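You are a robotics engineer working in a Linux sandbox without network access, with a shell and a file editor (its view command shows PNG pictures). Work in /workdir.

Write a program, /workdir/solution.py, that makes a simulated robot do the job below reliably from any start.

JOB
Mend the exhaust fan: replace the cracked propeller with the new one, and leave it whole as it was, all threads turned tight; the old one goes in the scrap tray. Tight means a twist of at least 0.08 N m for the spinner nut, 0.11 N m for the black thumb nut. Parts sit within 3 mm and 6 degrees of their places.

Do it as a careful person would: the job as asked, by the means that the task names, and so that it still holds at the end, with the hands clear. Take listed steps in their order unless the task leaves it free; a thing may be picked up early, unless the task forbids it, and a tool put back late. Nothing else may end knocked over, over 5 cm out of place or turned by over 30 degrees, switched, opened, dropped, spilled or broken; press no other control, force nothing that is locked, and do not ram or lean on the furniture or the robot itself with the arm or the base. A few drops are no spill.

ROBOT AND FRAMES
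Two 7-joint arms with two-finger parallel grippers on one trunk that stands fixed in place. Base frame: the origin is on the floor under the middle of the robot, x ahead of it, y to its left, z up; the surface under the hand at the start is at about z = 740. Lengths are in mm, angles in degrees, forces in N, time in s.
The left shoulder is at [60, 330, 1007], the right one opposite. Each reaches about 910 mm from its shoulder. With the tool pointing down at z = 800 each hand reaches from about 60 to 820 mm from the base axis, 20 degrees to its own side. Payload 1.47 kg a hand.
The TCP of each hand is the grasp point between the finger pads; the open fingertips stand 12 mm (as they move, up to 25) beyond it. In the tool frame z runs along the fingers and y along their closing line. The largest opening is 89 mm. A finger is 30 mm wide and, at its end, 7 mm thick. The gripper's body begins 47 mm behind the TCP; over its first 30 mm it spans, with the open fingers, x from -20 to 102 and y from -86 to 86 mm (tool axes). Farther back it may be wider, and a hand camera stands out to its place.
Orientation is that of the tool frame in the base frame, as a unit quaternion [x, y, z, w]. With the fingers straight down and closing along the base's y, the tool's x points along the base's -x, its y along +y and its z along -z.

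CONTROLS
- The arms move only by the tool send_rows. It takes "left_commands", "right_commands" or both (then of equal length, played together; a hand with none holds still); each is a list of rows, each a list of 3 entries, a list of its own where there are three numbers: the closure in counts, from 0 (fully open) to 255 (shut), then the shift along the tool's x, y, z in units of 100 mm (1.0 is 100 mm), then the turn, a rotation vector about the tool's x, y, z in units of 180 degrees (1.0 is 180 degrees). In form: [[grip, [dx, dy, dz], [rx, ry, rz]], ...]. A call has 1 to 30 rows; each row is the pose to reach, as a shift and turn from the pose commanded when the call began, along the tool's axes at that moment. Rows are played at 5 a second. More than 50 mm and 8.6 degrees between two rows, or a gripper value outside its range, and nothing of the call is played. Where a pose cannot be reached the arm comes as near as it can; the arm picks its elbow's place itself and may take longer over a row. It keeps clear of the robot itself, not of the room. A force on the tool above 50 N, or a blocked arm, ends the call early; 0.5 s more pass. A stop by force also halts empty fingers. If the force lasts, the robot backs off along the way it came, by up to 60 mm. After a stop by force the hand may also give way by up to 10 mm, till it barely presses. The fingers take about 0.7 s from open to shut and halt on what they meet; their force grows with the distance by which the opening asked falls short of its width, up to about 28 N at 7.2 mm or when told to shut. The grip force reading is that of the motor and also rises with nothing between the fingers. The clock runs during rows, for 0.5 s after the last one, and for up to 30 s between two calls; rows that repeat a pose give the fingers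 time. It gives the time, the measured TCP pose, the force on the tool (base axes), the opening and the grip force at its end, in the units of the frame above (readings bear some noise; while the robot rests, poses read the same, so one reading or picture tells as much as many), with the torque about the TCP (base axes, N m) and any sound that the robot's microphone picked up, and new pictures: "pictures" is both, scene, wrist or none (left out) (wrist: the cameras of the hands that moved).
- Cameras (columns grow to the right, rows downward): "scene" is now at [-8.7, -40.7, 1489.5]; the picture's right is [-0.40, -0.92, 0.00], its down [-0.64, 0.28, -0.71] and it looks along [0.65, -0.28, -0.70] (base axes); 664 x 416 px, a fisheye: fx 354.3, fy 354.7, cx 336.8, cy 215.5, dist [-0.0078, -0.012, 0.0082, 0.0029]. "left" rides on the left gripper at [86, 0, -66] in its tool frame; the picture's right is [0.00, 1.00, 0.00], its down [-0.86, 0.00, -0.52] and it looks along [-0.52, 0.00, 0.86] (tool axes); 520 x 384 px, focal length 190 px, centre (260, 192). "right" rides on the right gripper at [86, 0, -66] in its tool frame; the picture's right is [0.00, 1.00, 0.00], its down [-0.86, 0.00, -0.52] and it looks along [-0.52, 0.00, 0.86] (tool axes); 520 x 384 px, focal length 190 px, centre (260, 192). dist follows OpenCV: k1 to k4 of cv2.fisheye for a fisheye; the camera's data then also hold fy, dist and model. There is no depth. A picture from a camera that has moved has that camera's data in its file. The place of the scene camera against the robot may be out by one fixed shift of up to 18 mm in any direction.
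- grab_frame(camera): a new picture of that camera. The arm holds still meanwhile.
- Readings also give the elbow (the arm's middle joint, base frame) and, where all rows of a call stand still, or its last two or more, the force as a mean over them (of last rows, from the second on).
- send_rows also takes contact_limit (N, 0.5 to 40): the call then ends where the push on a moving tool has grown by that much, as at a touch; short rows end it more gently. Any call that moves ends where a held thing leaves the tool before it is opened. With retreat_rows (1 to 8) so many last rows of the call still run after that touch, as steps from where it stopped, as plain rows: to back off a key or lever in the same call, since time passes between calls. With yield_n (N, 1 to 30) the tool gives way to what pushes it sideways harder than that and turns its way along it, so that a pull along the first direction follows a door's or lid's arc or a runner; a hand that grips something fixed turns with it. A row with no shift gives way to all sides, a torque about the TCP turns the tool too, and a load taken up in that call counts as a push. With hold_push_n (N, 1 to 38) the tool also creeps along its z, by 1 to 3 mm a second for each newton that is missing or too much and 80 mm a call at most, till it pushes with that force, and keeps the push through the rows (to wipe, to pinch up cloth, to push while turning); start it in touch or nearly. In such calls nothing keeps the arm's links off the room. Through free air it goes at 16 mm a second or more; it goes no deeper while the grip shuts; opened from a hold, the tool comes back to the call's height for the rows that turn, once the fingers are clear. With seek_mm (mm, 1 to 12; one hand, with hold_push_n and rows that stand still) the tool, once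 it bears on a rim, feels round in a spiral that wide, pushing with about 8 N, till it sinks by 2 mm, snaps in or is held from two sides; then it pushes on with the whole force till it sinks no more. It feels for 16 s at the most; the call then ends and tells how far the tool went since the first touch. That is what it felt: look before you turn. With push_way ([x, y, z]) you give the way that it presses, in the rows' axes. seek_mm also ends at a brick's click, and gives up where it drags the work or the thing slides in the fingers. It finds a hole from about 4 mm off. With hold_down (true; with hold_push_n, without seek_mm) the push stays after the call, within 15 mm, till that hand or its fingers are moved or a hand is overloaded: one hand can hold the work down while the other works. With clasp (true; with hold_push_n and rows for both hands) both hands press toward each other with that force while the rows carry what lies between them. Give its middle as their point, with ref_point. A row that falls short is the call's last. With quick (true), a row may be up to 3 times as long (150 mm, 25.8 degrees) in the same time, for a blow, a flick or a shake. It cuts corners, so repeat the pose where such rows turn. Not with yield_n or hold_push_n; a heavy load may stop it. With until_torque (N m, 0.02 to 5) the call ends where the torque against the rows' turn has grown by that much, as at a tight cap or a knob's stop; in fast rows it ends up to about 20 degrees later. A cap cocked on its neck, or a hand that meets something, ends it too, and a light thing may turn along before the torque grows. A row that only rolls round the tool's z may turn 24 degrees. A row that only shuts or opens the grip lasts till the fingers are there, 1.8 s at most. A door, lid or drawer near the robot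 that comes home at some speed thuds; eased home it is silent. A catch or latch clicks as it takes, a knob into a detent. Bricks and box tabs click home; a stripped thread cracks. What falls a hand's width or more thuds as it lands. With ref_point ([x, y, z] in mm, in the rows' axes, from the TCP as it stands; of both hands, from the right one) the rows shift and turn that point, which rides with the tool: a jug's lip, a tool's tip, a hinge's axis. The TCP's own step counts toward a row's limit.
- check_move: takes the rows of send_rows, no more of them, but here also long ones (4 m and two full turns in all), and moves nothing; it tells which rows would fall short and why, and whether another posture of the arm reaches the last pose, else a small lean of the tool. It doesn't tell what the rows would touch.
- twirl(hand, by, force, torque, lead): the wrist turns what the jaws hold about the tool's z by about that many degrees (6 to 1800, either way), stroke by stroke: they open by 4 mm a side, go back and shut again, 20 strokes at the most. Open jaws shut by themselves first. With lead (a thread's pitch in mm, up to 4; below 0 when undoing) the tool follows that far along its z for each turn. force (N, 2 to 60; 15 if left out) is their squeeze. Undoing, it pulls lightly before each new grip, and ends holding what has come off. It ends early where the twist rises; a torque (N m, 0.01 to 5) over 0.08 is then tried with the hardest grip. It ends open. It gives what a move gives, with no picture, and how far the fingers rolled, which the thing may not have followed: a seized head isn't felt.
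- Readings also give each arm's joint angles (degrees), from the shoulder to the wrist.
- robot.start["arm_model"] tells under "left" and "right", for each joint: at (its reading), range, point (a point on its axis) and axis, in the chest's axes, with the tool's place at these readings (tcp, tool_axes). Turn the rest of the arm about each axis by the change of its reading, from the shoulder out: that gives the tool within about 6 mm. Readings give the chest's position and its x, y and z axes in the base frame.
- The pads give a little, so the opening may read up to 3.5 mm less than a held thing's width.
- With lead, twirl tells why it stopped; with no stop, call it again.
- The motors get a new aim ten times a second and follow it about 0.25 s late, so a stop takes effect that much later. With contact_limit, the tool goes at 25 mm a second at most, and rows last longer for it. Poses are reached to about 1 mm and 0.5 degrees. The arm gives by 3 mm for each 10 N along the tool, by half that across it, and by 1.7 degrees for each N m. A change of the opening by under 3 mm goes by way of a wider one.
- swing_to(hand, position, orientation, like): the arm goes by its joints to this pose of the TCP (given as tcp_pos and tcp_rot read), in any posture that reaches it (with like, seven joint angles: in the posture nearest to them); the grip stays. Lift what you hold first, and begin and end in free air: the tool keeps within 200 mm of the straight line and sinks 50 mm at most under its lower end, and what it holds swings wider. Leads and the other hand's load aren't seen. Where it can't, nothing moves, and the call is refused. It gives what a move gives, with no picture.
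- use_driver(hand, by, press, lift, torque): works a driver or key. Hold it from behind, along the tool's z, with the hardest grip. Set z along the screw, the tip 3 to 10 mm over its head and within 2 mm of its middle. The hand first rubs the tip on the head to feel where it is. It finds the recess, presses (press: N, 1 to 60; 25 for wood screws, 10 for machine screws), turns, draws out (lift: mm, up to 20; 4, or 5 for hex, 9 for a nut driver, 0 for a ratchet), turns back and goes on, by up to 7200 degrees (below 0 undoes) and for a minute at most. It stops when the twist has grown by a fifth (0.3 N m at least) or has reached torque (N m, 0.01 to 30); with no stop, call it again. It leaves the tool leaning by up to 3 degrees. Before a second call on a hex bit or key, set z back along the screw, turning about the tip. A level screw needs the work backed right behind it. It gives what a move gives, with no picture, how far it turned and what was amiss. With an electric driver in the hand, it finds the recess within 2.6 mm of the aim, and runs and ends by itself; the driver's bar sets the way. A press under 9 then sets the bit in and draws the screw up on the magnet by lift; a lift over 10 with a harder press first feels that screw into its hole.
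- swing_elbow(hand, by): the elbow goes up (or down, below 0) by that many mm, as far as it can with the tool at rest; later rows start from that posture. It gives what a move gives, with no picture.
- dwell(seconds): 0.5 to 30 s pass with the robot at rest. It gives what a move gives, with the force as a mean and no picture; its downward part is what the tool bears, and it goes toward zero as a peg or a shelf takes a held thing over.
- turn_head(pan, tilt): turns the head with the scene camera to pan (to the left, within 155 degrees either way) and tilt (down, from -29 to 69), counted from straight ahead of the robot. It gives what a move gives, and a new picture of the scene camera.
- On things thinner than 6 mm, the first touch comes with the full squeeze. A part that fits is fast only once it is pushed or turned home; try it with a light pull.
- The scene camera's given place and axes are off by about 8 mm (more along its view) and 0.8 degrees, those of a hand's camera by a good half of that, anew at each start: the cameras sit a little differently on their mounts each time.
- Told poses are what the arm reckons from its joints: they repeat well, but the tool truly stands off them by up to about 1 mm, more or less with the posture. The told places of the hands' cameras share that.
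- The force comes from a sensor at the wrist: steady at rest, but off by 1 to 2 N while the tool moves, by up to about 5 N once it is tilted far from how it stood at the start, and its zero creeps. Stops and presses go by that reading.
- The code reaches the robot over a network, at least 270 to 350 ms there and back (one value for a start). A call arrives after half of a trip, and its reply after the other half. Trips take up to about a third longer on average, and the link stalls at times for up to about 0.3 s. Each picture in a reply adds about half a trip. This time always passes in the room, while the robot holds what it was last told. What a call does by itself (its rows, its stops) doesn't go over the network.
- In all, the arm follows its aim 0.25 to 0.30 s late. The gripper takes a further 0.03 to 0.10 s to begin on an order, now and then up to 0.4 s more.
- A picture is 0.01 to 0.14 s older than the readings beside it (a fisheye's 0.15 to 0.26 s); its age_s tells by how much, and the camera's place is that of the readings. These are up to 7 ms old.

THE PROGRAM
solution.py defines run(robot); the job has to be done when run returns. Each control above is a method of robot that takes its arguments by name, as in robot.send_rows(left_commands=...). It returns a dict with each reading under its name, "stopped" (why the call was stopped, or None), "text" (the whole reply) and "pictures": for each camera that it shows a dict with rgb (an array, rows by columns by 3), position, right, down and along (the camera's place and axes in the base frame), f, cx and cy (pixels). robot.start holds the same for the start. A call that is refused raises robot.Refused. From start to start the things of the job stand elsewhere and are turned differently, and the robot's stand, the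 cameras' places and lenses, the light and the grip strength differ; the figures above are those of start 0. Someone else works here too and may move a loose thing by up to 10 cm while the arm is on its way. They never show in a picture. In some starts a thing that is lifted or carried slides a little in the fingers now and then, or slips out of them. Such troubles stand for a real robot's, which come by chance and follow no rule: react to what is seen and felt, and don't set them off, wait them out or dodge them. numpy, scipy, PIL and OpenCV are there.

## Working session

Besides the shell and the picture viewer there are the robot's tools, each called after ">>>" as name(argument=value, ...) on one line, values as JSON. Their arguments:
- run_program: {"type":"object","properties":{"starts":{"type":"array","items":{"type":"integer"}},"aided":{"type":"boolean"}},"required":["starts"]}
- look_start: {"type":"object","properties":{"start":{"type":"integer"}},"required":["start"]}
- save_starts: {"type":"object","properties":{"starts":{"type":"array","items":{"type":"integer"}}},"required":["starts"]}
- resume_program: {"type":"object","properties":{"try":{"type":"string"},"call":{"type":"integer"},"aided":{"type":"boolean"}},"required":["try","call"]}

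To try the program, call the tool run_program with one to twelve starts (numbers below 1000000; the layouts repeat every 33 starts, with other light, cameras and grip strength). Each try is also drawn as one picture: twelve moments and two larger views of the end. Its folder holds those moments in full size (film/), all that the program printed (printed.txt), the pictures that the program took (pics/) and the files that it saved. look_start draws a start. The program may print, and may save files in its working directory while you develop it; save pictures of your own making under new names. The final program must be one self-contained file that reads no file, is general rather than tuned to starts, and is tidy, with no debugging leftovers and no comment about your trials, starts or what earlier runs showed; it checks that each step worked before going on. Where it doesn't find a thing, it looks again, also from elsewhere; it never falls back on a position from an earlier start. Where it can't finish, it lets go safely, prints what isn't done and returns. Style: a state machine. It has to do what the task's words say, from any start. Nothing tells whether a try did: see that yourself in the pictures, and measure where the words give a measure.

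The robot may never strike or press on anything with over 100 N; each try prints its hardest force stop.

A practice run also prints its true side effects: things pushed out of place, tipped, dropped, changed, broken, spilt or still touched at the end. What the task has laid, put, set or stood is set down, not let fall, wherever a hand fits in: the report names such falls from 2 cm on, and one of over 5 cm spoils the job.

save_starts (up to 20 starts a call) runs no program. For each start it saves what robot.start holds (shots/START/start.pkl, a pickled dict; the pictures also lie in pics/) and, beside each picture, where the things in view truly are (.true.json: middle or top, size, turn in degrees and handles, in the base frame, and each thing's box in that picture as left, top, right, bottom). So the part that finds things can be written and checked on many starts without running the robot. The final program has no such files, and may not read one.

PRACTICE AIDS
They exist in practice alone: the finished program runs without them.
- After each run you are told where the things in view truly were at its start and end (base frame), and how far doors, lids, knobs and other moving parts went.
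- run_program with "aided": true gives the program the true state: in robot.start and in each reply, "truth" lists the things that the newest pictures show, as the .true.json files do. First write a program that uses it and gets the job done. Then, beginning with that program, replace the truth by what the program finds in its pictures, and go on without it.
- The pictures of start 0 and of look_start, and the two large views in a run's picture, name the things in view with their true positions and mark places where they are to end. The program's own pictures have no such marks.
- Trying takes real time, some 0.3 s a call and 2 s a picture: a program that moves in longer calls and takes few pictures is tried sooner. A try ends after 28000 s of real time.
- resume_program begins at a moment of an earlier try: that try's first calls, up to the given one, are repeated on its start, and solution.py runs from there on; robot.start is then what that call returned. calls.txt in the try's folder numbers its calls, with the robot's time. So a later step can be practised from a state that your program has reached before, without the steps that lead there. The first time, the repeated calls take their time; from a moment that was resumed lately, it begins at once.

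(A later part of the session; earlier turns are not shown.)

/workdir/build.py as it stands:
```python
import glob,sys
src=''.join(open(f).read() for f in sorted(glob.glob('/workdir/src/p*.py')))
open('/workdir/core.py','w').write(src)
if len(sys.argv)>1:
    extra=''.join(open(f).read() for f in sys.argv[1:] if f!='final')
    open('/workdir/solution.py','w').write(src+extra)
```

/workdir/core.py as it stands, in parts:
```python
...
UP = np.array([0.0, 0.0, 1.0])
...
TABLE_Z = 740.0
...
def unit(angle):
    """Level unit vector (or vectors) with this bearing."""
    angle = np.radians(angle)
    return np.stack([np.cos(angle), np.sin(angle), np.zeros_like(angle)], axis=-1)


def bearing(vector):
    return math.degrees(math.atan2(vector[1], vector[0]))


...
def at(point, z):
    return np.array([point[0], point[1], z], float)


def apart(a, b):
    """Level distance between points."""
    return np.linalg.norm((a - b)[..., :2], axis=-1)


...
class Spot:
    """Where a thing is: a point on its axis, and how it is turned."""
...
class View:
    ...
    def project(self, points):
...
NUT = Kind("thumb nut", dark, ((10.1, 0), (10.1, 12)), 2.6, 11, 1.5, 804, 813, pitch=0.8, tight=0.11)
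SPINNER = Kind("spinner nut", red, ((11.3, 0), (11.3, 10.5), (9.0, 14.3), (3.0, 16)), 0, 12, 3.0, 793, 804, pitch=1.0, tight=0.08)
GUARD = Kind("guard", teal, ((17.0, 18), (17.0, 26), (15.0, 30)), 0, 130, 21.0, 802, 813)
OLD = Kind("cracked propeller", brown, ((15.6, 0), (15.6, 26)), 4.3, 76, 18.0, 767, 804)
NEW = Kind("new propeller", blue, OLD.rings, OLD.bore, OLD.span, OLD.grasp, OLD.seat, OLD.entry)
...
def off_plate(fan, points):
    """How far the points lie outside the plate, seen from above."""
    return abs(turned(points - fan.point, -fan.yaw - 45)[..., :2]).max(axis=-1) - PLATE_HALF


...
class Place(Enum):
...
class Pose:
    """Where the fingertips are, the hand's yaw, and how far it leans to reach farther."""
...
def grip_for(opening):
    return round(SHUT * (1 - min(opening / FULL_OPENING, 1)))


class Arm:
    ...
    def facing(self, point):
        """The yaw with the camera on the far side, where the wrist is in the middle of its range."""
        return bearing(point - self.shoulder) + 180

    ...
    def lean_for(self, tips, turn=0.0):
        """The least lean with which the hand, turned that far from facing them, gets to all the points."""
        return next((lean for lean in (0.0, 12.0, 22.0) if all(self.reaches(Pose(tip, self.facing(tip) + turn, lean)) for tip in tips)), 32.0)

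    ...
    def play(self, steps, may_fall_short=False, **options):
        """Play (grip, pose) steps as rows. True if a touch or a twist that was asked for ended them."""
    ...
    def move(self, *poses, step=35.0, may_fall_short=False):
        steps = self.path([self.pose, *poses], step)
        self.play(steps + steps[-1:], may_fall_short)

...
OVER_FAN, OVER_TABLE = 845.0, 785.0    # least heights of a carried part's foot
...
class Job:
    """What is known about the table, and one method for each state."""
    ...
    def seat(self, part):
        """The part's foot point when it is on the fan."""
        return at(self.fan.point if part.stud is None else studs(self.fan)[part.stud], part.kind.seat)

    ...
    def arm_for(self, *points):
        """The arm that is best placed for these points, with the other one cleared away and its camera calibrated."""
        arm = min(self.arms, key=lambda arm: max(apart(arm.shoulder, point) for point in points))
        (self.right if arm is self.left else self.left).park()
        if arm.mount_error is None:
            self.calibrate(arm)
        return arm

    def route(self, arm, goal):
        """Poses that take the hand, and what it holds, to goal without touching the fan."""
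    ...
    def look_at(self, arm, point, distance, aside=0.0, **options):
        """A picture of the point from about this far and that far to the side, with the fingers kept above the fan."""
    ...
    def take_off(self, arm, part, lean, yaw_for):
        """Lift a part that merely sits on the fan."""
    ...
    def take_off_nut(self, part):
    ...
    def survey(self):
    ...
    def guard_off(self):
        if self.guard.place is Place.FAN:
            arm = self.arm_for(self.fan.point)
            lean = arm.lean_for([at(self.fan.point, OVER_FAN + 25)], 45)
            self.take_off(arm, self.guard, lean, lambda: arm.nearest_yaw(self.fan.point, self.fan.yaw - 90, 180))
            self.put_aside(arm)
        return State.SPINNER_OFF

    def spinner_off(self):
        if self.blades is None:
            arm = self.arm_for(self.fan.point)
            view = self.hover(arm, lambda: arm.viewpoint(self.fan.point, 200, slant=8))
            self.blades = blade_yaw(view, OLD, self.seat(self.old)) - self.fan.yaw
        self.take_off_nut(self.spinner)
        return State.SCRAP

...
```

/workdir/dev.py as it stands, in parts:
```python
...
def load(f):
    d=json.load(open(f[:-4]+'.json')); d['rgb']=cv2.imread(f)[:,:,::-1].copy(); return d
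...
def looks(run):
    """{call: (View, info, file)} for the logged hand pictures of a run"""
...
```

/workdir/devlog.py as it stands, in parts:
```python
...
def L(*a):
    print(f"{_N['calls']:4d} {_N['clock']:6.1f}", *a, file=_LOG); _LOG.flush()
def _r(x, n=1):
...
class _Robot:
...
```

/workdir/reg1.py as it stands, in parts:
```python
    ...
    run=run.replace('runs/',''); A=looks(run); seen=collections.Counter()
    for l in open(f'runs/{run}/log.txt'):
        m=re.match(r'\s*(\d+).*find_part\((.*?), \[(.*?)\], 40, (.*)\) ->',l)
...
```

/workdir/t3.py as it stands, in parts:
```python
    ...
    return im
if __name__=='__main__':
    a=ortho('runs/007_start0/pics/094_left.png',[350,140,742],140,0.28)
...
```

View /workdir/v/a.png

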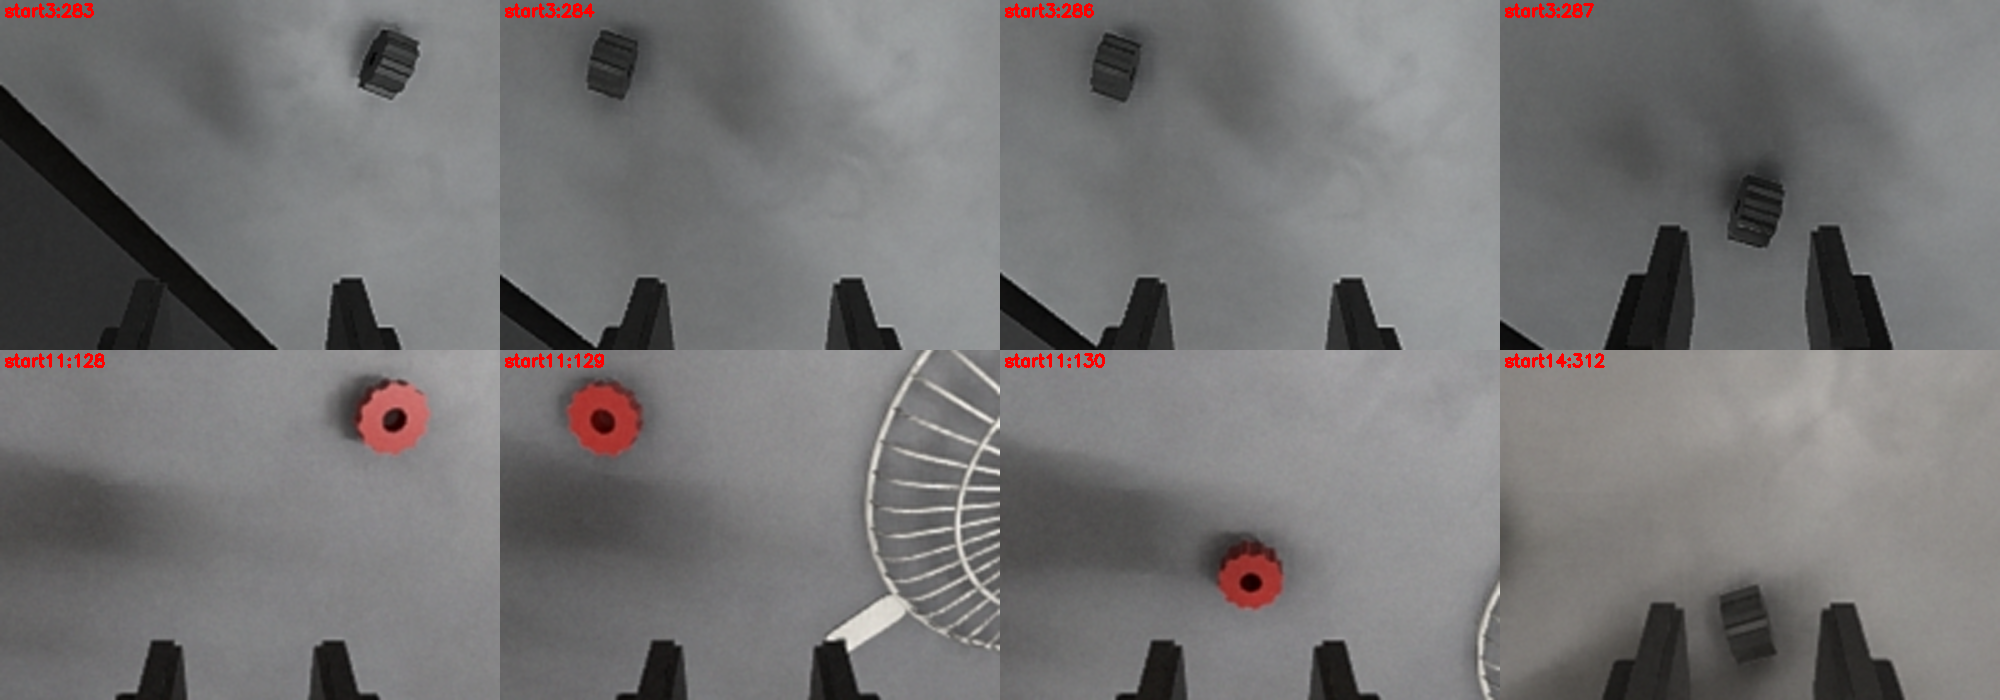

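```bash
cd /workdir; cat > ex8.py <<'E'

# ===== experiment: drop parts at random places and take pictures of them
import random
TN = {'thumb nut': 'black thumb nut', 'guard': 'small wire guard'}
def run(robot):
    robot = _Robot(robot)
    rnd = random.Random(int(abs(robot.start['left_tcp_pos'][0] * 1000 + robot.start['right_tcp_pos'][1] * 77)))
    job = Job(robot); job.survey()
    known = []
    def where(arm, part, near):
        T = [np.array(t['centre'], float) for t in arm.reply.get('truth') or [] if t['name'] == TN.get(part.kind.name, part.kind.name)]
        T = [t for t in T if part.kind is not NUT or all(np.linalg.norm(t - k) > 6 for k in known + [job.seat(n) + 6 * UP for n in job.nuts if n.place is Place.FAN])]
        return min(T, key=lambda t: apart(t, near)) if T else None
    def pictures(part, near):
        arm = job.arm_for(near); found = None
        for turn in (0, -90, 90):
            job.look_at(arm, at(near, TABLE_Z), 290, yaw=arm.facing(near) + turn, slant=18)
            L('WIDE', part.kind.name)
            t = where(arm, part, near); found = found if t is None else t
        if found is None: L('UNSEEN', part.kind.name); return near
        if part.kind is NUT: known.append(found)
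        guess = found - part.kind.mark * (part.kind is not GUARD) - 15 * UP * (part.kind is GUARD)
        arm = job.arm_for(guess)
        for aside, slant in ((-50, 12), (50, 12), (0, 30)):
            job.look_at(arm, guess, 175 + 0.5 * part.kind.span, aside, slant=slant)
        L('SAMPLE', part.kind.name, _r(found))
        return found
    def dropper(lo, hi, toward=None, leans=(0,)):
        def drop(arm):
            part = arm.hold.part
            goal = toward if toward is not None else job.fan.point + [-260, 70 * arm.side, 0]
            d = unit(bearing(goal - arm.pose.tip) + rnd.uniform(-35, 35))
            point = arm.pose.tip + rnd.uniform(lo, hi) * d
            lean = max(arm.pose.lean, rnd.choice(leans), arm.lean_for([at(point, 870)]))
            pose = Pose(at(point, OVER_FAN + arm.hold.hang), arm.facing(point) if part.kind is not GUARD else arm.pose.yaw, lean)
            arm.move(*job.route(arm, pose))
            arm.hold = None
            g = grip_for(part.kind.width + 14)
            arm.play([(g, replace(pose, tip=pose.tip + i * rnd.uniform(0, 8) * d)) for i in (0, 1)] + [(g, replace(pose, tip=pose.tip + 10 * d))] * 2)
            part.place, part.spot = Place.LOST, Spot(at(point, TABLE_Z))
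            L('DROPPED', part.kind.name, _r(point - job.fan.point), lean)
            part.spot.point = pictures(part, point)
        return drop
    normal = job.put_aside
    try:
        job.put_aside = dropper(0, 70, leans=(0, 0, 45)); job.take_off_nut(job.nuts[0])
        job.put_aside = dropper(0, 210, leans=(0, 0, 45)); job.take_off_nut(job.nuts[1])
        if rnd.random() < 0.4:
            job.put_aside = dropper(10, 190); job.guard_off()
        else:
            job.put_aside = normal; job.guard_off()
            job.put_aside = dropper(5, 95); job.spinner_off()
            arm = job.arm_for(job.tray.point)
            lean = arm.lean_for([at(job.fan.point, OVER_FAN + 25)])
            job.take_off(arm, job.old, lean, lambda: arm.facing(job.fan.point))
            dropper(15, 170, job.tray.point)(arm)
            pictures(job.spinner, job.spinner.spot.point)
    except Exception as e:
        L(traceback.format_exc()); print('END', repr(e)[:100])
E
python3 build.py devlog.py ex8.py
```

```text
(no output)
```

>>> run_program(starts=[1,2,4,5,6,7,8,9,12,17,18,20], aided=true)

```text
start 1: the program ran to its end; ended at 144 s after 42 calls; force stops 0; side effects: none; picture: runs/015_start1/film.png
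truly, at the start (base frame, mm): new propeller middle [427.0, -68.0, 753.0], turned -156.0 degrees; small wire guard middle [650.0, 90.0, 817.0], turned -90.0 degrees; spinner nut middle [650.0, 90.0, 801.0], turned -90.0 degrees; black thumb nut middle [564.0, 176.0, 810.0], turned -90.0 degrees; black thumb nut middle [736.0, 4.0, 810.0], turned -90.0 degrees; cracked propeller middle [650.0, 90.0, 780.0], turned -90.0 degrees; scrap top [757.0, -139.0, 744.0], turned -89.0 degrees; exhaust fan middle [650.0, 90.0, 776.0], turned -90.0 degrees; scrap tray middle [757.0, -139.0, 752.0], turned -89.0 degrees
truly, at the end (base frame, mm): new propeller middle [427.0, -68.0, 753.0], turned -156.0 degrees; small wire guard middle [650.0, 91.0, 817.0], turned -90.0 degrees; black thumb nut middle [522.0, 171.0, 746.0], turned 7.0 degrees; cracked propeller middle [650.0, 91.0, 780.0], turned -90.0 degrees; scrap top [757.0, -139.0, 744.0], turned -89.0 degrees; exhaust fan middle [650.0, 91.0, 776.0], turned -90.0 degrees; red cross screwdriver middle [500.0, -534.0, 811.0], turned -90.0 degrees; tool block middle [500.0, -535.0, 763.0], turned -90.0 degrees; scrap tray middle [757.0, -139.0, 752.0], turned -89.0 degrees; pinion spindle middle [500.0, -630.0, 779.0], turned -90.0 degrees; worm gear middle [590.0, -590.0, 745.0], turned -92.0 degrees; parts block middle [500.0, -665.0, 750.0], turned -90.0 degrees; large spur gear middle [500.0, -690.0, 774.0], turned -90.0 degrees; leaflet middle [992.0, -39.0, 873.0], turned -91.0 degrees; yellow t-shirt middle [736.0, 500.0, 742.0], its own corners (two of the hem, then the upper outer ends) [[493.0, 650.0, 742.0], [517.0, 318.0, 742.0], [868.0, 257.0, 743.0], [833.0, 760.0, 743.0]], the middle of its top edge [939.0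, 515.0, 742.0], 100% lying open
END Trouble('the left hand did not get there: out of reach')

start 2: the program ran to its end; ended at 326 s after 92 calls; force stops 0; side effects: none; picture: runs/015_start2/film.png
truly, at the start (base frame, mm): new propeller middle [433.0, -251.0, 753.0], turned -135.0 degrees; small wire guard middle [600.0, 40.0, 817.0], turned -90.0 degrees; spinner nut middle [600.0, 40.0, 801.0], turned -90.0 degrees; black thumb nut middle [514.0, 126.0, 810.0], turned -90.0 degrees; black thumb nut middle [686.0, -46.0, 810.0], turned -90.0 degrees; cracked propeller middle [600.0, 40.0, 780.0], turned -90.0 degrees; scrap top [674.0, -192.0, 744.0], turned 84.0 degrees; exhaust fan middle [600.0, 40.0, 776.0], turned -90.0 degrees; scrap tray middle [674.0, -192.0, 752.0], turned 84.0 degrees; red cross screwdriver middle [450.0, -584.0, 811.0], turned -90.0 degrees
truly, at the end (base frame, mm): new propeller middle [433.0, -251.0, 753.0], turned -135.0 degrees; small wire guard middle [566.0, 38.0, 824.0], turned -90.0 degrees; spinner nut middle [600.0, 40.0, 801.0], turned -90.0 degrees; black thumb nut middle [499.0, 101.0, 808.0], turned -76.0 degrees; black thumb nut middle [507.0, -12.0, 808.0], turned 26.0 degrees; cracked propeller middle [600.0, 40.0, 780.0], turned -90.0 degrees; scrap top [674.0, -192.0, 744.0], turned 84.0 degrees; exhaust fan middle [600.0, 40.0, 776.0], turned -90.0 degrees; red cross screwdriver middle [450.0, -584.0, 811.0], turned -90.0 degrees; scrap tray middle [674.0, -192.0, 752.0], turned 84.0 degrees; tool block middle [450.0, -585.0, 763.0], turned -90.0 degrees; leaflet middle [898.0, -122.0, 873.0], turned -90.0 degrees; pinion spindle middle [450.0, -680.0, 779.0], turned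 -90.0 degrees; worm gear middle [540.0, -640.0, 745.0], turned -92.0 degrees; parts block middle [450.0, -715.0, 750.0], turned -90.0 degrees; large spur gear middle [450.0, -740.0, 774.0], turned -90.0 degrees

start 4: the program ran to its end; ended at 399 s after 114 calls; force stops 0; side effects: none; picture: runs/015_start4/film.png
truly, at the start (base frame, mm): new propeller middle [418.0, -132.0, 753.0], turned -97.0 degrees; small wire guard middle [650.0, 90.0, 817.0], turned -90.0 degrees; spinner nut middle [650.0, 90.0, 801.0], turned -90.0 degrees; black thumb nut middle [564.0, 176.0, 810.0], turned -90.0 degrees; black thumb nut middle [736.0, 4.0, 810.0], turned -90.0 degrees; cracked propeller middle [650.0, 90.0, 780.0], turned -90.0 degrees; scrap top [755.0, -188.0, 744.0], turned -85.0 degrees; exhaust fan middle [650.0, 90.0, 776.0], turned -90.0 degrees; scrap tray middle [755.0, -188.0, 752.0], turned -85.0 degrees; red cross screwdriver middle [500.0, -533.0, 811.0], turned -90.0 degrees
truly, at the end (base frame, mm): new propeller middle [418.0, -132.0, 753.0], turned -97.0 degrees; small wire guard middle [547.0, 80.0, 817.0], turned -90.0 degrees; spinner nut middle [648.0, 91.0, 801.0], turned -90.0 degrees; cracked propeller middle [648.0, 91.0, 780.0], turned -90.0 degrees; scrap top [755.0, -188.0, 744.0], turned -85.0 degrees; exhaust fan middle [648.0, 91.0, 776.0], turned -90.0 degrees; red cross screwdriver middle [500.0, -533.0, 811.0], turned -90.0 degrees; tool block middle [500.0, -535.0, 763.0], turned -90.0 degrees; pinion spindle middle [500.0, -630.0, 779.0], turned -90.0 degrees; scrap tray middle [755.0, -188.0, 752.0], turned -85.0 degrees; worm gear middle [590.0, -590.0, 745.0], turned -92.0 degrees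; parts block middle [500.0, -665.0, 750.0], turned -90.0 degrees; large spur gear middle [500.0, -690.0, 774.0], turned -90.0 degrees; leaflet middle [985.0, 74.0, 873.0], turned -91.0 degrees

start 5: the program ran to its end; ended at 581 s after 168 calls; force stops 0; side effects: none; picture: runs/015_start5/film.png
truly, at the start (base frame, mm): new propeller middle [486.0, -168.0, 753.0], turned 120.0 degrees; small wire guard middle [650.0, 90.0, 817.0], turned -90.0 degrees; spinner nut middle [650.0, 90.0, 801.0], turned -90.0 degrees; black thumb nut middle [564.0, 176.0, 810.0], turned -90.0 degrees; black thumb nut middle [736.0, 4.0, 810.0], turned -90.0 degrees; cracked propeller middle [650.0, 90.0, 780.0], turned -90.0 degrees; scrap top [742.0, -210.0, 744.0], turned -93.0 degrees; exhaust fan middle [650.0, 90.0, 776.0], turned -90.0 degrees; red cross screwdriver middle [500.0, -533.0, 811.0], turned -90.0 degrees; scrap tray middle [742.0, -210.0, 752.0], turned -93.0 degrees; tool block middle [500.0, -535.0, 763.0], turned -90.0 degrees
truly, at the end (base frame, mm): new propeller middle [486.0, -168.0, 753.0], turned 120.0 degrees; small wire guard middle [365.0, 156.0, 755.0], turned -90.0 degrees; spinner nut middle [583.0, 148.0, 810.0], turned 16.0 degrees; black thumb nut middle [547.0, 169.0, 808.0], turned -11.0 degrees; cracked propeller middle [649.0, 59.0, 811.0], turned -95.0 degrees; scrap top [742.0, -210.0, 744.0], turned -93.0 degrees; exhaust fan middle [649.0, 90.0, 776.0], turned -90.0 degrees; red cross screwdriver middle [500.0, -533.0, 811.0], turned -90.0 degrees; tool block middle [500.0, -535.0, 763.0], turned -90.0 degrees; pinion spindle middle [500.0, -630.0, 779.0], turned -90.0 degrees; parts block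 middle [500.0, -665.0, 750.0], turned -90.0 degrees; large spur gear middle [500.0, -690.0, 774.0], turned -90.0 degrees; yellow t-shirt middle [736.0, 501.0, 742.0], its own corners (two of the hem, then the upper outer ends) [[493.0, 651.0, 742.0], [517.0, 318.0, 742.0], [868.0, 257.0, 743.0], [833.0, 761.0, 743.0]], the middle of its top edge [938.0, 515.0, 742.0], 100% lying open; scrap tray middle [742.0, -210.0, 752.0], turned -93.0 degrees; leaflet middle [989.0, 0.0, 873.0], turned -90.0 degrees

start 6: the program ran to its end; ended at 429 s after 126 calls; force stops 0; side effects: none; picture: runs/015_start6/film.png
truly, at the start (base frame, mm): new propeller middle [362.0, -107.0, 753.0], turned -76.0 degrees; small wire guard middle [600.0, 140.0, 817.0], turned -90.0 degrees; spinner nut middle [600.0, 140.0, 801.0], turned -90.0 degrees; black thumb nut middle [514.0, 226.0, 810.0], turned -90.0 degrees; black thumb nut middle [686.0, 54.0, 810.0], turned -90.0 degrees; cracked propeller middle [600.0, 140.0, 780.0], turned -90.0 degrees; scrap top [730.0, -131.0, 744.0], turned -90.0 degrees; exhaust fan middle [600.0, 140.0, 776.0], turned -90.0 degrees
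truly, at the end (base frame, mm): new propeller middle [362.0, -107.0, 753.0], turned -76.0 degrees; small wire guard middle [314.0, 317.0, 755.0], turned -90.0 degrees; spinner nut middle [534.0, 167.0, 752.0], turned 68.0 degrees; black thumb nut middle [456.0, 202.0, 746.0], turned 8.0 degrees; black thumb nut middle [622.0, 47.0, 808.0], turned 14.0 degrees; cracked propeller middle [598.0, 142.0, 780.0], turned -93.0 degrees; scrap top [730.0, -131.0, 744.0], turned -90.0 degrees; exhaust fan middle [598.0, 142.0, 776.0], turned -90.0 degrees; scrap tray middle [730.0, -131.0, 752.0], turned -90.0 degrees; leaflet middle [939.0, 50.0, 873.0], turned -90.0 degrees; yellow t-shirt middle [686.0, 551.0, 742.0], its own corners (two of the hem, then the upper outer ends) [[443.0, 701.0, 742.0], [467.0, 368.0, 742.0], [818.0, 307.0, 743.0], [783.0, 811.0, 743.0]], the middle of its top edge [888.0, 565.0, 742.0], 100% lying open
END Trouble('the cracked propeller has left the fingers')

start 7: the program ran to its end; ended at 138 s after 41 calls; force stops 0; side effects: none; picture: runs/015_start7/film.png
truly, at the start (base frame, mm): new propeller middle [426.0, -34.0, 753.0], turned -83.0 degrees; small wire guard middle [650.0, 90.0, 817.0], turned -90.0 degrees; spinner nut middle [650.0, 90.0, 801.0], turned -90.0 degrees; black thumb nut middle [564.0, 176.0, 810.0], turned -90.0 degrees; cracked propeller middle [650.0, 90.0, 780.0], turned -90.0 degrees; scrap top [728.0, -170.0, 744.0], turned -77.0 degrees; exhaust fan middle [650.0, 90.0, 776.0], turned -90.0 degrees; red cross screwdriver middle [500.0, -533.0, 811.0], turned -90.0 degrees; scrap tray middle [728.0, -170.0, 752.0], turned -77.0 degrees
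truly, at the end (base frame, mm): new propeller middle [426.0, -34.0, 753.0], turned -83.0 degrees; small wire guard middle [650.0, 90.0, 817.0], turned -90.0 degrees; cracked propeller middle [650.0, 91.0, 780.0], turned -90.0 degrees; scrap top [728.0, -170.0, 744.0], turned -77.0 degrees; exhaust fan middle [650.0, 90.0, 776.0], turned -90.0 degrees; red cross screwdriver middle [500.0, -533.0, 811.0], turned -90.0 degrees; tool block middle [500.0, -535.0, 763.0], turned -90.0 degrees; scrap tray middle [728.0, -170.0, 752.0], turned -77.0 degrees; pinion spindle middle [500.0, -630.0, 779.0], turned -90.0 degrees; worm gear middle [590.0, -590.0, 745.0], turned -92.0 degrees; parts block middle [500.0, -665.0, 750.0], turned -90.0 degrees; large spur gear middle [500.0, -690.0, 774.0], turned -90.0 degrees; leaflet middle [989.0, 0.0, 873.0], turned -90.0 degrees; yellow t-shirt middle [736.0, 501.0, 742.0], its own corners (two of the hem, then the upper outer ends) [[493.0, 651.0, 742.0], [517.0, 318.0, 742.0], [868.0, 257.0, 743.0], [833.0, 761.0, 743.0]], the middle of its top edge [938.0, 515.0, 742.0], 100% lying open
END Trouble('the left hand did not get there: out of reach')

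start 8: the program ran to its end; ended at 320 s after 92 calls; force stops 0; side effects: none; picture: runs/015_start8/film.png
truly, at the start (base frame, mm): new propeller middle [401.0, -193.0, 753.0], turned 24.0 degrees; small wire guard middle [600.0, 40.0, 817.0], turned -90.0 degrees; spinner nut middle [600.0, 40.0, 801.0], turned -90.0 degrees; black thumb nut middle [514.0, 126.0, 810.0], turned -90.0 degrees; black thumb nut middle [686.0, -46.0, 810.0], turned -90.0 degrees; cracked propeller middle [600.0, 40.0, 780.0], turned -90.0 degrees; scrap top [696.0, -231.0, 744.0], turned -84.0 degrees; exhaust fan middle [600.0, 40.0, 776.0], turned -90.0 degrees; scrap tray middle [696.0, -231.0, 752.0], turned -84.0 degrees
truly, at the end (base frame, mm): new propeller middle [401.0, -193.0, 753.0], turned 24.0 degrees; small wire guard middle [549.0, 40.0, 817.0], turned -90.0 degrees; spinner nut middle [600.0, 40.0, 801.0], turned -90.0 degrees; black thumb nut middle [561.0, -91.0, 746.0], turned 19.0 degrees; cracked propeller middle [600.0, 40.0, 780.0], turned -90.0 degrees; scrap top [696.0, -231.0, 744.0], turned -84.0 degrees; exhaust fan middle [600.0, 40.0, 776.0], turned -90.0 degrees; red cross screwdriver middle [450.0, -584.0, 811.0], turned -90.0 degrees; tool block middle [450.0, -585.0, 763.0], turned -90.0 degrees; scrap tray middle [696.0, -231.0, 752.0], turned -84.0 degrees; pinion spindle middle [450.0, -680.0, 779.0], turned -90.0 degrees; worm gear middle [540.0, -640.0, 745.0], turned -92.0 degrees; leaflet middle [937.0, -115.0, 873.0], turned -92.0 degrees; parts block middle [450.0, -715.0, 750.0], turned -90.0 degrees; large spur gear middle [450.0, -740.0, 774.0], turned -90.0 degrees; shaft rest middle [640.0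, -640.0, 750.0], turned -90.0 degrees

start 9: the program ran to its end; ended at 569 s after 166 calls; force stops 0; side effects: none; picture: runs/015_start9/film.png
truly, at the start (base frame, mm): new propeller middle [526.0, -297.0, 753.0], turned 174.0 degrees; small wire guard middle [650.0, -10.0, 817.0], turned -90.0 degrees; black thumb nut middle [564.0, 76.0, 810.0], turned -90.0 degrees; black thumb nut middle [736.0, -96.0, 810.0], turned -90.0 degrees; cracked propeller middle [650.0, -10.0, 780.0], turned -90.0 degrees; scrap top [772.0, -250.0, 744.0], turned -90.0 degrees; exhaust fan middle [650.0, -10.0, 776.0], turned -90.0 degrees
truly, at the end (base frame, mm): new propeller middle [526.0, -297.0, 753.0], turned 174.0 degrees; small wire guard middle [380.0, -80.0, 755.0], turned -90.0 degrees; spinner nut middle [620.0, 35.0, 752.0], turned -152.0 degrees; black thumb nut middle [558.0, -48.0, 808.0], turned -137.0 degrees; cracked propeller middle [667.0, -167.0, 780.0], turned -129.0 degrees; scrap top [772.0, -250.0, 744.0], turned -90.0 degrees; exhaust fan middle [650.0, -11.0, 776.0], turned -90.0 degrees; red cross screwdriver middle [500.0, -633.0, 811.0], turned -90.0 degrees; scrap tray middle [772.0, -250.0, 752.0], turned -90.0 degrees; leaflet middle [984.0, -95.0, 873.0], turned -88.0 degrees; tool block middle [500.0, -635.0, 763.0], turned -90.0 degrees; yellow t-shirt middle [736.0, 401.0, 742.0], its own corners (two of the hem, then the upper outer ends) [[493.0, 551.0, 742.0], [517.0, 218.0, 742.0], [868.0, 157.0, 743.0], [833.0, 661.0, 743.0]], the middle of its top edge [938.0, 415.0, 742.0], 100% lying open

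start 12: the program ran to its end; ended at 380 s after 112 calls; force stops 0; side effects: none; picture: runs/015_start12/film.png
truly, at the start (base frame, mm): new propeller middle [511.0, -315.0, 753.0], turned 64.0 degrees; small wire guard middle [650.0, -10.0, 817.0], turned -90.0 degrees; spinner nut middle [650.0, -10.0, 801.0], turned -90.0 degrees; black thumb nut middle [564.0, 76.0, 810.0], turned -90.0 degrees; cracked propeller middle [650.0, -10.0, 780.0], turned -90.0 degrees; scrap top [752.0, -259.0, 744.0], turned -86.0 degrees; exhaust fan middle [650.0, -10.0, 776.0], turned -90.0 degrees; scrap tray middle [752.0, -259.0, 752.0], turned -86.0 degrees; red cross screwdriver middle [500.0, -633.0, 811.0], turned -90.0 degrees; tool block middle [500.0, -635.0, 763.0], turned -90.0 degrees
truly, at the end (base frame, mm): new propeller middle [511.0, -315.0, 753.0], turned 64.0 degrees; small wire guard middle [585.0, -39.0, 817.0], turned -90.0 degrees; spinner nut middle [650.0, -10.0, 801.0], turned -90.0 degrees; black thumb nut middle [396.0, 71.0, 746.0], turned 109.0 degrees; black thumb nut middle [659.0, -107.0, 811.0], turned -148.0 degrees; cracked propeller middle [649.0, -10.0, 780.0], turned -90.0 degrees; scrap top [752.0, -259.0, 744.0], turned -86.0 degrees; exhaust fan middle [650.0, -10.0, 776.0], turned -90.0 degrees; scrap tray middle [752.0, -259.0, 752.0], turned -86.0 degrees; leaflet middle [989.0, -100.0, 873.0], turned -90.0 degrees; yellow t-shirt middle [736.0, 401.0, 742.0], its own corners (two of the hem, then the upper outer ends) [[493.0, 551.0, 742.0], [517.0, 218.0, 742.0], [868.0, 157.0, 743.0], [833.0, 661.0, 743.0]], the middle of its top edge [938.0, 415.0, 742.0], 100% lying open

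start 17: the program ran to its end; ended at 472 s after 140 calls; force stops 0; side effects: vf cracked was dropped, not set down; picture: runs/015_start17/film.png
truly, at the start (base frame, mm): new propeller middle [478.0, -302.0, 753.0], turned -157.0 degrees; small wire guard middle [600.0, -60.0, 817.0], turned -90.0 degrees; spinner nut middle [600.0, -60.0, 801.0], turned -90.0 degrees; black thumb nut middle [514.0, 26.0, 810.0], turned -90.0 degrees; black thumb nut middle [686.0, -146.0, 810.0], turned -90.0 degrees; cracked propeller middle [600.0, -60.0, 780.0], turned -90.0 degrees; scrap top [712.0, -305.0, 744.0], turned -85.0 degrees; exhaust fan middle [600.0, -60.0, 776.0], turned -90.0 degrees
truly, at the end (base frame, mm): new propeller middle [478.0, -302.0, 753.0], turned -157.0 degrees; small wire guard middle [325.0, -99.0, 755.0], turned -90.0 degrees; spinner nut middle [587.0, -118.0, 752.0], turned -126.0 degrees; black thumb nut middle [460.0, 35.0, 750.0], turned 50.0 degrees; black thumb nut middle [671.0, -191.0, 746.0], turned -121.0 degrees; cracked propeller middle [576.0, -205.0, 782.0], turned -138.0 degrees; scrap top [712.0, -305.0, 744.0], turned -85.0 degrees; exhaust fan middle [600.0, -59.0, 776.0], turned -90.0 degrees; scrap tray middle [712.0, -305.0, 752.0], turned -85.0 degrees; leaflet middle [939.0, -150.0, 873.0], turned -90.0 degrees; yellow t-shirt middle [686.0, 351.0, 742.0], its own corners (two of the hem, then the upper outer ends) [[443.0, 501.0, 742.0], [467.0, 168.0, 742.0], [818.0, 107.0, 743.0], [783.0, 611.0, 743.0]], the middle of its top edge [888.0, 365.0, 742.0], 100% lying open

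start 18: the program ran to its end; ended at 161 s after 43 calls; force stops 0; side effects: vf nut0 on the floor; picture: runs/015_start18/film.png
truly, at the start (base frame, mm): new propeller middle [448.0, -258.0, 753.0], turned -82.0 degrees; small wire guard middle [600.0, -10.0, 817.0], turned -90.0 degrees; spinner nut middle [600.0, -10.0, 801.0], turned -90.0 degrees; black thumb nut middle [514.0, 76.0, 810.0], turned -90.0 degrees; black thumb nut middle [686.0, -96.0, 810.0], turned -90.0 degrees; cracked propeller middle [600.0, -10.0, 780.0], turned -90.0 degrees; scrap top [713.0, -300.0, 744.0], turned -93.0 degrees; exhaust fan middle [600.0, -10.0, 776.0], turned -90.0 degrees
truly, at the end (base frame, mm): new propeller middle [448.0, -258.0, 753.0], turned -82.0 degrees; small wire guard middle [600.0, -9.0, 817.0], turned -90.0 degrees; cracked propeller middle [600.0, -9.0, 780.0], turned -90.0 degrees; scrap top [713.0, -300.0, 744.0], turned -93.0 degrees; yellow t-shirt middle [686.0, 401.0, 742.0], its own corners (two of the hem, then the upper outer ends) [[443.0, 551.0, 742.0], [467.0, 218.0, 742.0], [818.0, 157.0, 743.0], [783.0, 661.0, 743.0]], the middle of its top edge [888.0, 415.0, 742.0], 100% lying open; exhaust fan middle [600.0, -9.0, 776.0], turned -90.0 degrees; red cross screwdriver middle [450.0, -634.0, 811.0], turned -90.0 degrees; scrap tray middle [713.0, -300.0, 752.0], turned -93.0 degrees
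END Refused('row 1 steps farther than a row can; nothing moved')

start 20: the program ran to its end; ended at 296 s after 85 calls; force stops 0; side effects: none; picture: runs/015_start20/film.png
truly, at the start (base frame, mm): new propeller middle [459.0, -123.0, 753.0], turned -14.0 degrees; small wire guard middle [600.0, 140.0, 817.0], turned -90.0 degrees; spinner nut middle [600.0, 140.0, 801.0], turned -90.0 degrees; black thumb nut middle [514.0, 226.0, 810.0], turned -90.0 degrees; black thumb nut middle [686.0, 54.0, 810.0], turned -90.0 degrees; cracked propeller middle [600.0, 140.0, 780.0], turned -90.0 degrees; scrap top [722.0, -100.0, 744.0], turned -90.0 degrees; exhaust fan middle [600.0, 140.0, 776.0], turned -90.0 degrees; scrap tray middle [722.0, -100.0, 752.0], turned -90.0 degrees; yellow t-shirt middle [686.0, 551.0, 742.0], its own corners (two of the hem, then the upper outer ends) [[443.0, 701.0, 742.0], [467.0, 368.0, 742.0], [818.0, 307.0, 743.0], [783.0, 811.0, 743.0]], the middle of its top edge [888.0, 565.0, 742.0], 100% lying open; red cross screwdriver middle [450.0, -484.0, 811.0], turned -90.0 degrees
truly, at the end (base frame, mm): new propeller middle [459.0, -123.0, 753.0], turned -14.0 degrees; small wire guard middle [467.0, 89.0, 794.0], turned -86.0 degrees; spinner nut middle [599.0, 141.0, 801.0], turned -90.0 degrees; black thumb nut middle [324.0, 244.0, 746.0], turned 154.0 degrees; black thumb nut middle [377.0, 66.0, 746.0], turned -11.0 degrees; cracked propeller middle [599.0, 141.0, 780.0], turned -90.0 degrees; scrap top [722.0, -100.0, 744.0], turned -90.0 degrees; red cross screwdriver middle [450.0, -484.0, 811.0], turned -90.0 degrees; exhaust fan middle [599.0, 141.0, 776.0], turned -90.0 degrees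; tool block middle [450.0, -485.0, 763.0], turned -90.0 degrees; pinion spindle middle [450.0, -580.0, 779.0], turned -90.0 degrees; worm gear middle [540.0, -540.0, 745.0], turned -92.0 degrees; scrap tray middle [722.0, -100.0, 752.0], turned -90.0 degrees; parts block middle [450.0, -615.0, 750.0], turned -90.0 degrees; large spur gear middle [450.0, -640.0, 774.0], turned -90.0 degrees; lid screw middle [450.0, -730.0, 761.0], turned -90.0 degrees
```

```bash
cd /workdir; cat > samples.py <<'E'
from dev import *; import core
from core import *
KINDS={'thumb nut':('black thumb nut',NUT),'spinner nut':('spinner nut',SPINNER),'guard':('small wire guard',GUARD),'cracked propeller':('cracked propeller',OLD),'new propeller':('new propeller',NEW)}
def samples(runs=None):
    out=[]
    for run in runs or sorted(r[5:] for r in glob.glob('runs/015_*')):
        A=looks(run); wide=[]; drop=None
        for l in open(f'runs/{run}/log.txt'):
            c=int(l.split()[0]) if l.split() and l.split()[0].isdigit() else None
            if ' WIDE ' in l: wide.append(c)
            if ' DROPPED ' in l: drop=l.split('[')[1].strip()
            if ' UNSEEN ' in l: print(run,l.strip(),drop); wide=[]
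            m=re.search(r'SAMPLE (.*?) \[(.*)\]',l)
            if m:
                tn,kind=KINDS[m[1]]; p=np.array([float(x) for x in m[2].split()])
                ks=[k for k in A if k<=c][-3:]
                T=[t for k in wide+ks for t in A[k][1]['truth'] if t['name']==tn and np.linalg.norm(np.array(t['centre'])-p)<8]
                F=[t for k in ks for t in A[k][1]['truth'] if t['name']=='exhaust fan']
                fan=Spot(at(F[0]['centre'],802),F[0]['yaw']+225) if F else None
                out.append(dict(run=run,kind=kind,truth=T[-1],p=np.array(T[-1]['centre']),ks=ks,views=[A[k][0] for k in ks],wide=[A[k][0] for k in wide],fan=fan,drop=drop,infos=[A[k][1] for k in ks])); wide=[]
    return out
def crop(v,p,half=60,sc=1.5):
    px=v.project(p[None])[0].astype(int); im=v.picture['rgb'][:,:,::-1]
    px=np.clip(px,-100,600)
    im=np.pad(im,((400,400),(400,400),(0,0)))[px[1]+400-half:px[1]+400+half,px[0]+400-half:px[0]+400+half]
    return cv2.resize(im,None,fx=sc,fy=sc,interpolation=cv2.INTER_CUBIC)
def sheet(ims,cols,f='v/a.png'):
    ims=list(ims)
    while len(ims)%cols: ims.append(ims[0]*0)
    cv2.imwrite(f,np.vstack([np.hstack(ims[i:i+cols]) for i in range(0,len(ims),cols)]))
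if __name__=='__main__':
    S=samples(); pickle.dump(S,open('/tmp/S.pkl','wb')); ims=[]
    for i,s in enumerate(S):
        rel=s['p']-at(s['fan'].point,0) if s['fan'] else None
        print(i,s['run'][4:],s['kind'].name,'drop',s['drop'],'-> rel',rel,'tilt',s['truth'].get('tilt'),'off',round(off_plate(s['fan'],s['p'])) if s['fan'] else None)
        if s['kind'].pitch and off_plate(s['fan'],s['p'])<45:
            for v in s['views']:
                im=crop(v,s['p'],40,2); cv2.putText(im,str(i),(4,16),0,0.55,(0,0,255),2); ims.append(im)
    sheet(ims,12)
E
python3 samples.py; grep -h -B3 "nut0 on the floor" runs/015_start18/*.txt | head -3; grep -h "DROPPED\|UNSEEN" runs/015_start18/log.txt
```

```text
0 start1 thumb nut drop -137.1 83.6 20.5] 45 -> rel [-128.   80.  746.] tilt 0 off 23
1 start12 thumb nut drop -113.1 91.6 20.5] 0.0 -> rel [-254.   80.  746.] tilt 180 off 149
2 start12 thumb nut drop 69.3 -78.3 24.1] 45 -> rel [ 75. -71. 810.] tilt 0 off -30
3 start12 guard drop -63.8 -27.7 40.0] 0.0 -> rel [-65. -29. 817.] tilt 1 off -40
4 start17 thumb nut drop -135.9 93.3 20.5] 45 -> rel [-140.   94.  750.] tilt 90 off 35
5 start17 thumb nut drop 53.1 -74.7 20.5] 0.0 -> rel [  71. -132.  746.] tilt 0 off 27
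6 start17 spinner nut drop -12.6 -7.4 13.0] 0.0 -> rel [-13. -59. 752.] tilt 24 off -46
7 start17 cracked propeller drop -1.5 -141.4 28.0] 0.0 -> rel [ -24. -146.  782.] tilt 28 off 41
8 start17 spinner nut drop -1.5 -141.4 28.0] 0.0 -> rel [-13. -59. 752.] tilt 24 off -46
9 start2 thumb nut drop -88.7 83.6 20.5] 0.0 -> rel [-101.   61.  808.] tilt 180 off -4
10 start2 thumb nut drop -93.1 -52.4 20.5] 0.0 -> rel [-93. -52. 808.] tilt 0 off -12
11 start2 guard drop -36.8 -2.1 40.0] 0.0 -> rel [-34.  -2. 824.] tilt 4 off -71
12 start20 thumb nut drop -120.1 84.1 20.5] 45 -> rel [-275.  103.  746.] tilt 180 off 170
13 start20 thumb nut drop 1.6 -12.8 20.5] 0.0 -> rel [  1. -13. 838.] tilt 0 off -92
14 start20 guard drop -122.5 -40.3 40.0] 0.0 -> rel [-132.  -52.  794.] tilt 28 off 27
15 start4 thumb nut drop -89.4 84.4 20.5] 0.0 -> rel [-92.  24. 750.] tilt 90 off -13
16 start4 thumb nut drop 20.5 -79.8 24.1] 22.0 -> rel [  74. -135.  746.] tilt 0 off 30
17 start4 guard drop -102.2 -11.5 40.0] 0.0 -> rel [-101.  -11.  817.] tilt 0 off -4
18 start5 thumb nut drop -101.6 74.8 20.5] 0.0 -> rel [-102.   79.  808.] tilt 0 off -3
19 start5 thumb nut drop 84.7 -86.5 24.1] 45 -> rel [ 130. -117.  746.] tilt 0 off 25
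20 start5 spinner nut drop -67.2 58.0 13.0] 0.0 -> rel [-66.  58. 810.] tilt 0 off -39
21 start5 cracked propeller drop -1.4 -31.4 30.5] 12.0 -> rel [  0. -31. 811.] tilt 3 off -74
22 start5 spinner nut drop -1.4 -31.4 30.5] 12.0 -> rel [-66.  58. 810.] tilt 0 off -39
23 start6 thumb nut drop -143.1 61.6 20.5] 0.0 -> rel [-144.   61.  746.] tilt 0 off 39
24 start6 thumb nut drop 22.0 -91.3 20.5] 0.0 -> rel [ 24. -95. 808.] tilt 0 off -10
25 start6 spinner nut drop -45.4 -7.1 13.0] 0.0 -> rel [-64.  25. 752.] tilt 90 off -41
26 start7 thumb nut drop -140.2 61.7 20.5] 45 -> rel [-125.   55.  746.] tilt 0 off 20
27 start8 thumb nut drop -122.0 71.8 20.5] 45 -> rel [-106.   59.  746.] tilt 0 off 1
28 start8 thumb nut drop -39.4 -130.1 20.5] 0.0 -> rel [ -39. -131.  746.] tilt 0 off 26
29 start8 guard drop -50.9 -0.6 40.0] 0.0 -> rel [-51.   0. 817.] tilt 0 off -54
30 start9 thumb nut drop -146.7 75.3 20.5] 0.0 -> rel [-141.   71.  746.] tilt 0 off 36
31 start9 thumb nut drop -95.9 -44.3 24.1] 45 -> rel [-92. -37. 808.] tilt 0 off -13
32 start9 spinner nut drop -37.9 -21.0 13.0] 0.0 -> rel [-30.  46. 752.] tilt 90 off -59
33 start9 cracked propeller drop 36.1 -144.7 28.0] 0.0 -> rel [  17. -156.  780.] tilt 26 off 51
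34 start9 spinner nut drop 36.1 -144.7 28.0] 0.0 -> rel [-30.  46. 752.] tilt 90 off -59
  33  120.5 DROPPED thumb nut [-96.2 82.7 20.5] 45
```

View /workdir/v/a.png

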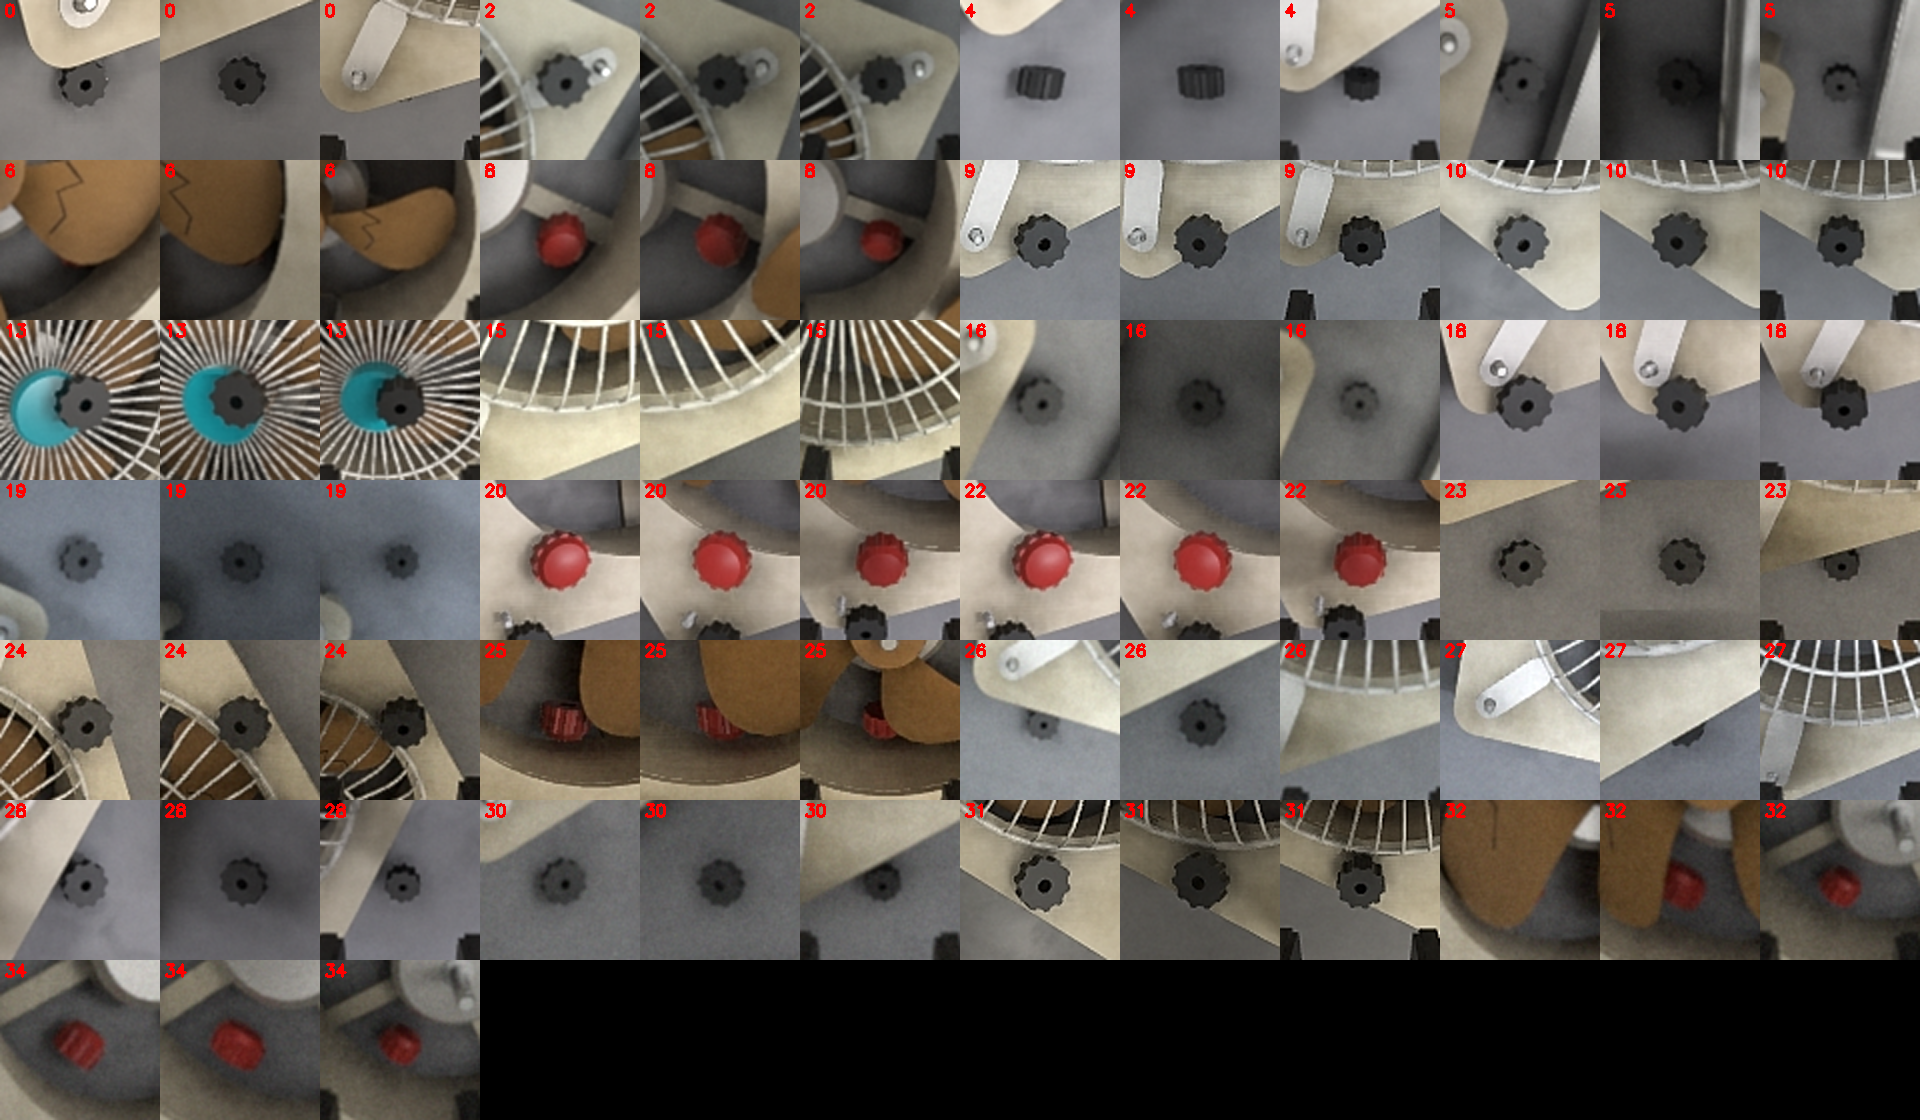

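```bash
cd /workdir; cat > t20.py <<'E'
from samples import *
S=pickle.load(open('/tmp/S.pkl','rb'))
ims=[]
for i in (34,8):
    s=S[i]; ims+= [crop(s['views'][0],at(s['fan'].point,760),120,2),crop(s['views'][2],at(s['fan'].point,760),120,2)]
for i in (3,11,14,17,7,21,33,29):
    s=S[i]; ims.append(crop(s['views'][1],s['p'],120,2))
sheet(ims,4)
E
python3 t20.py
```

```text
(no output)
```

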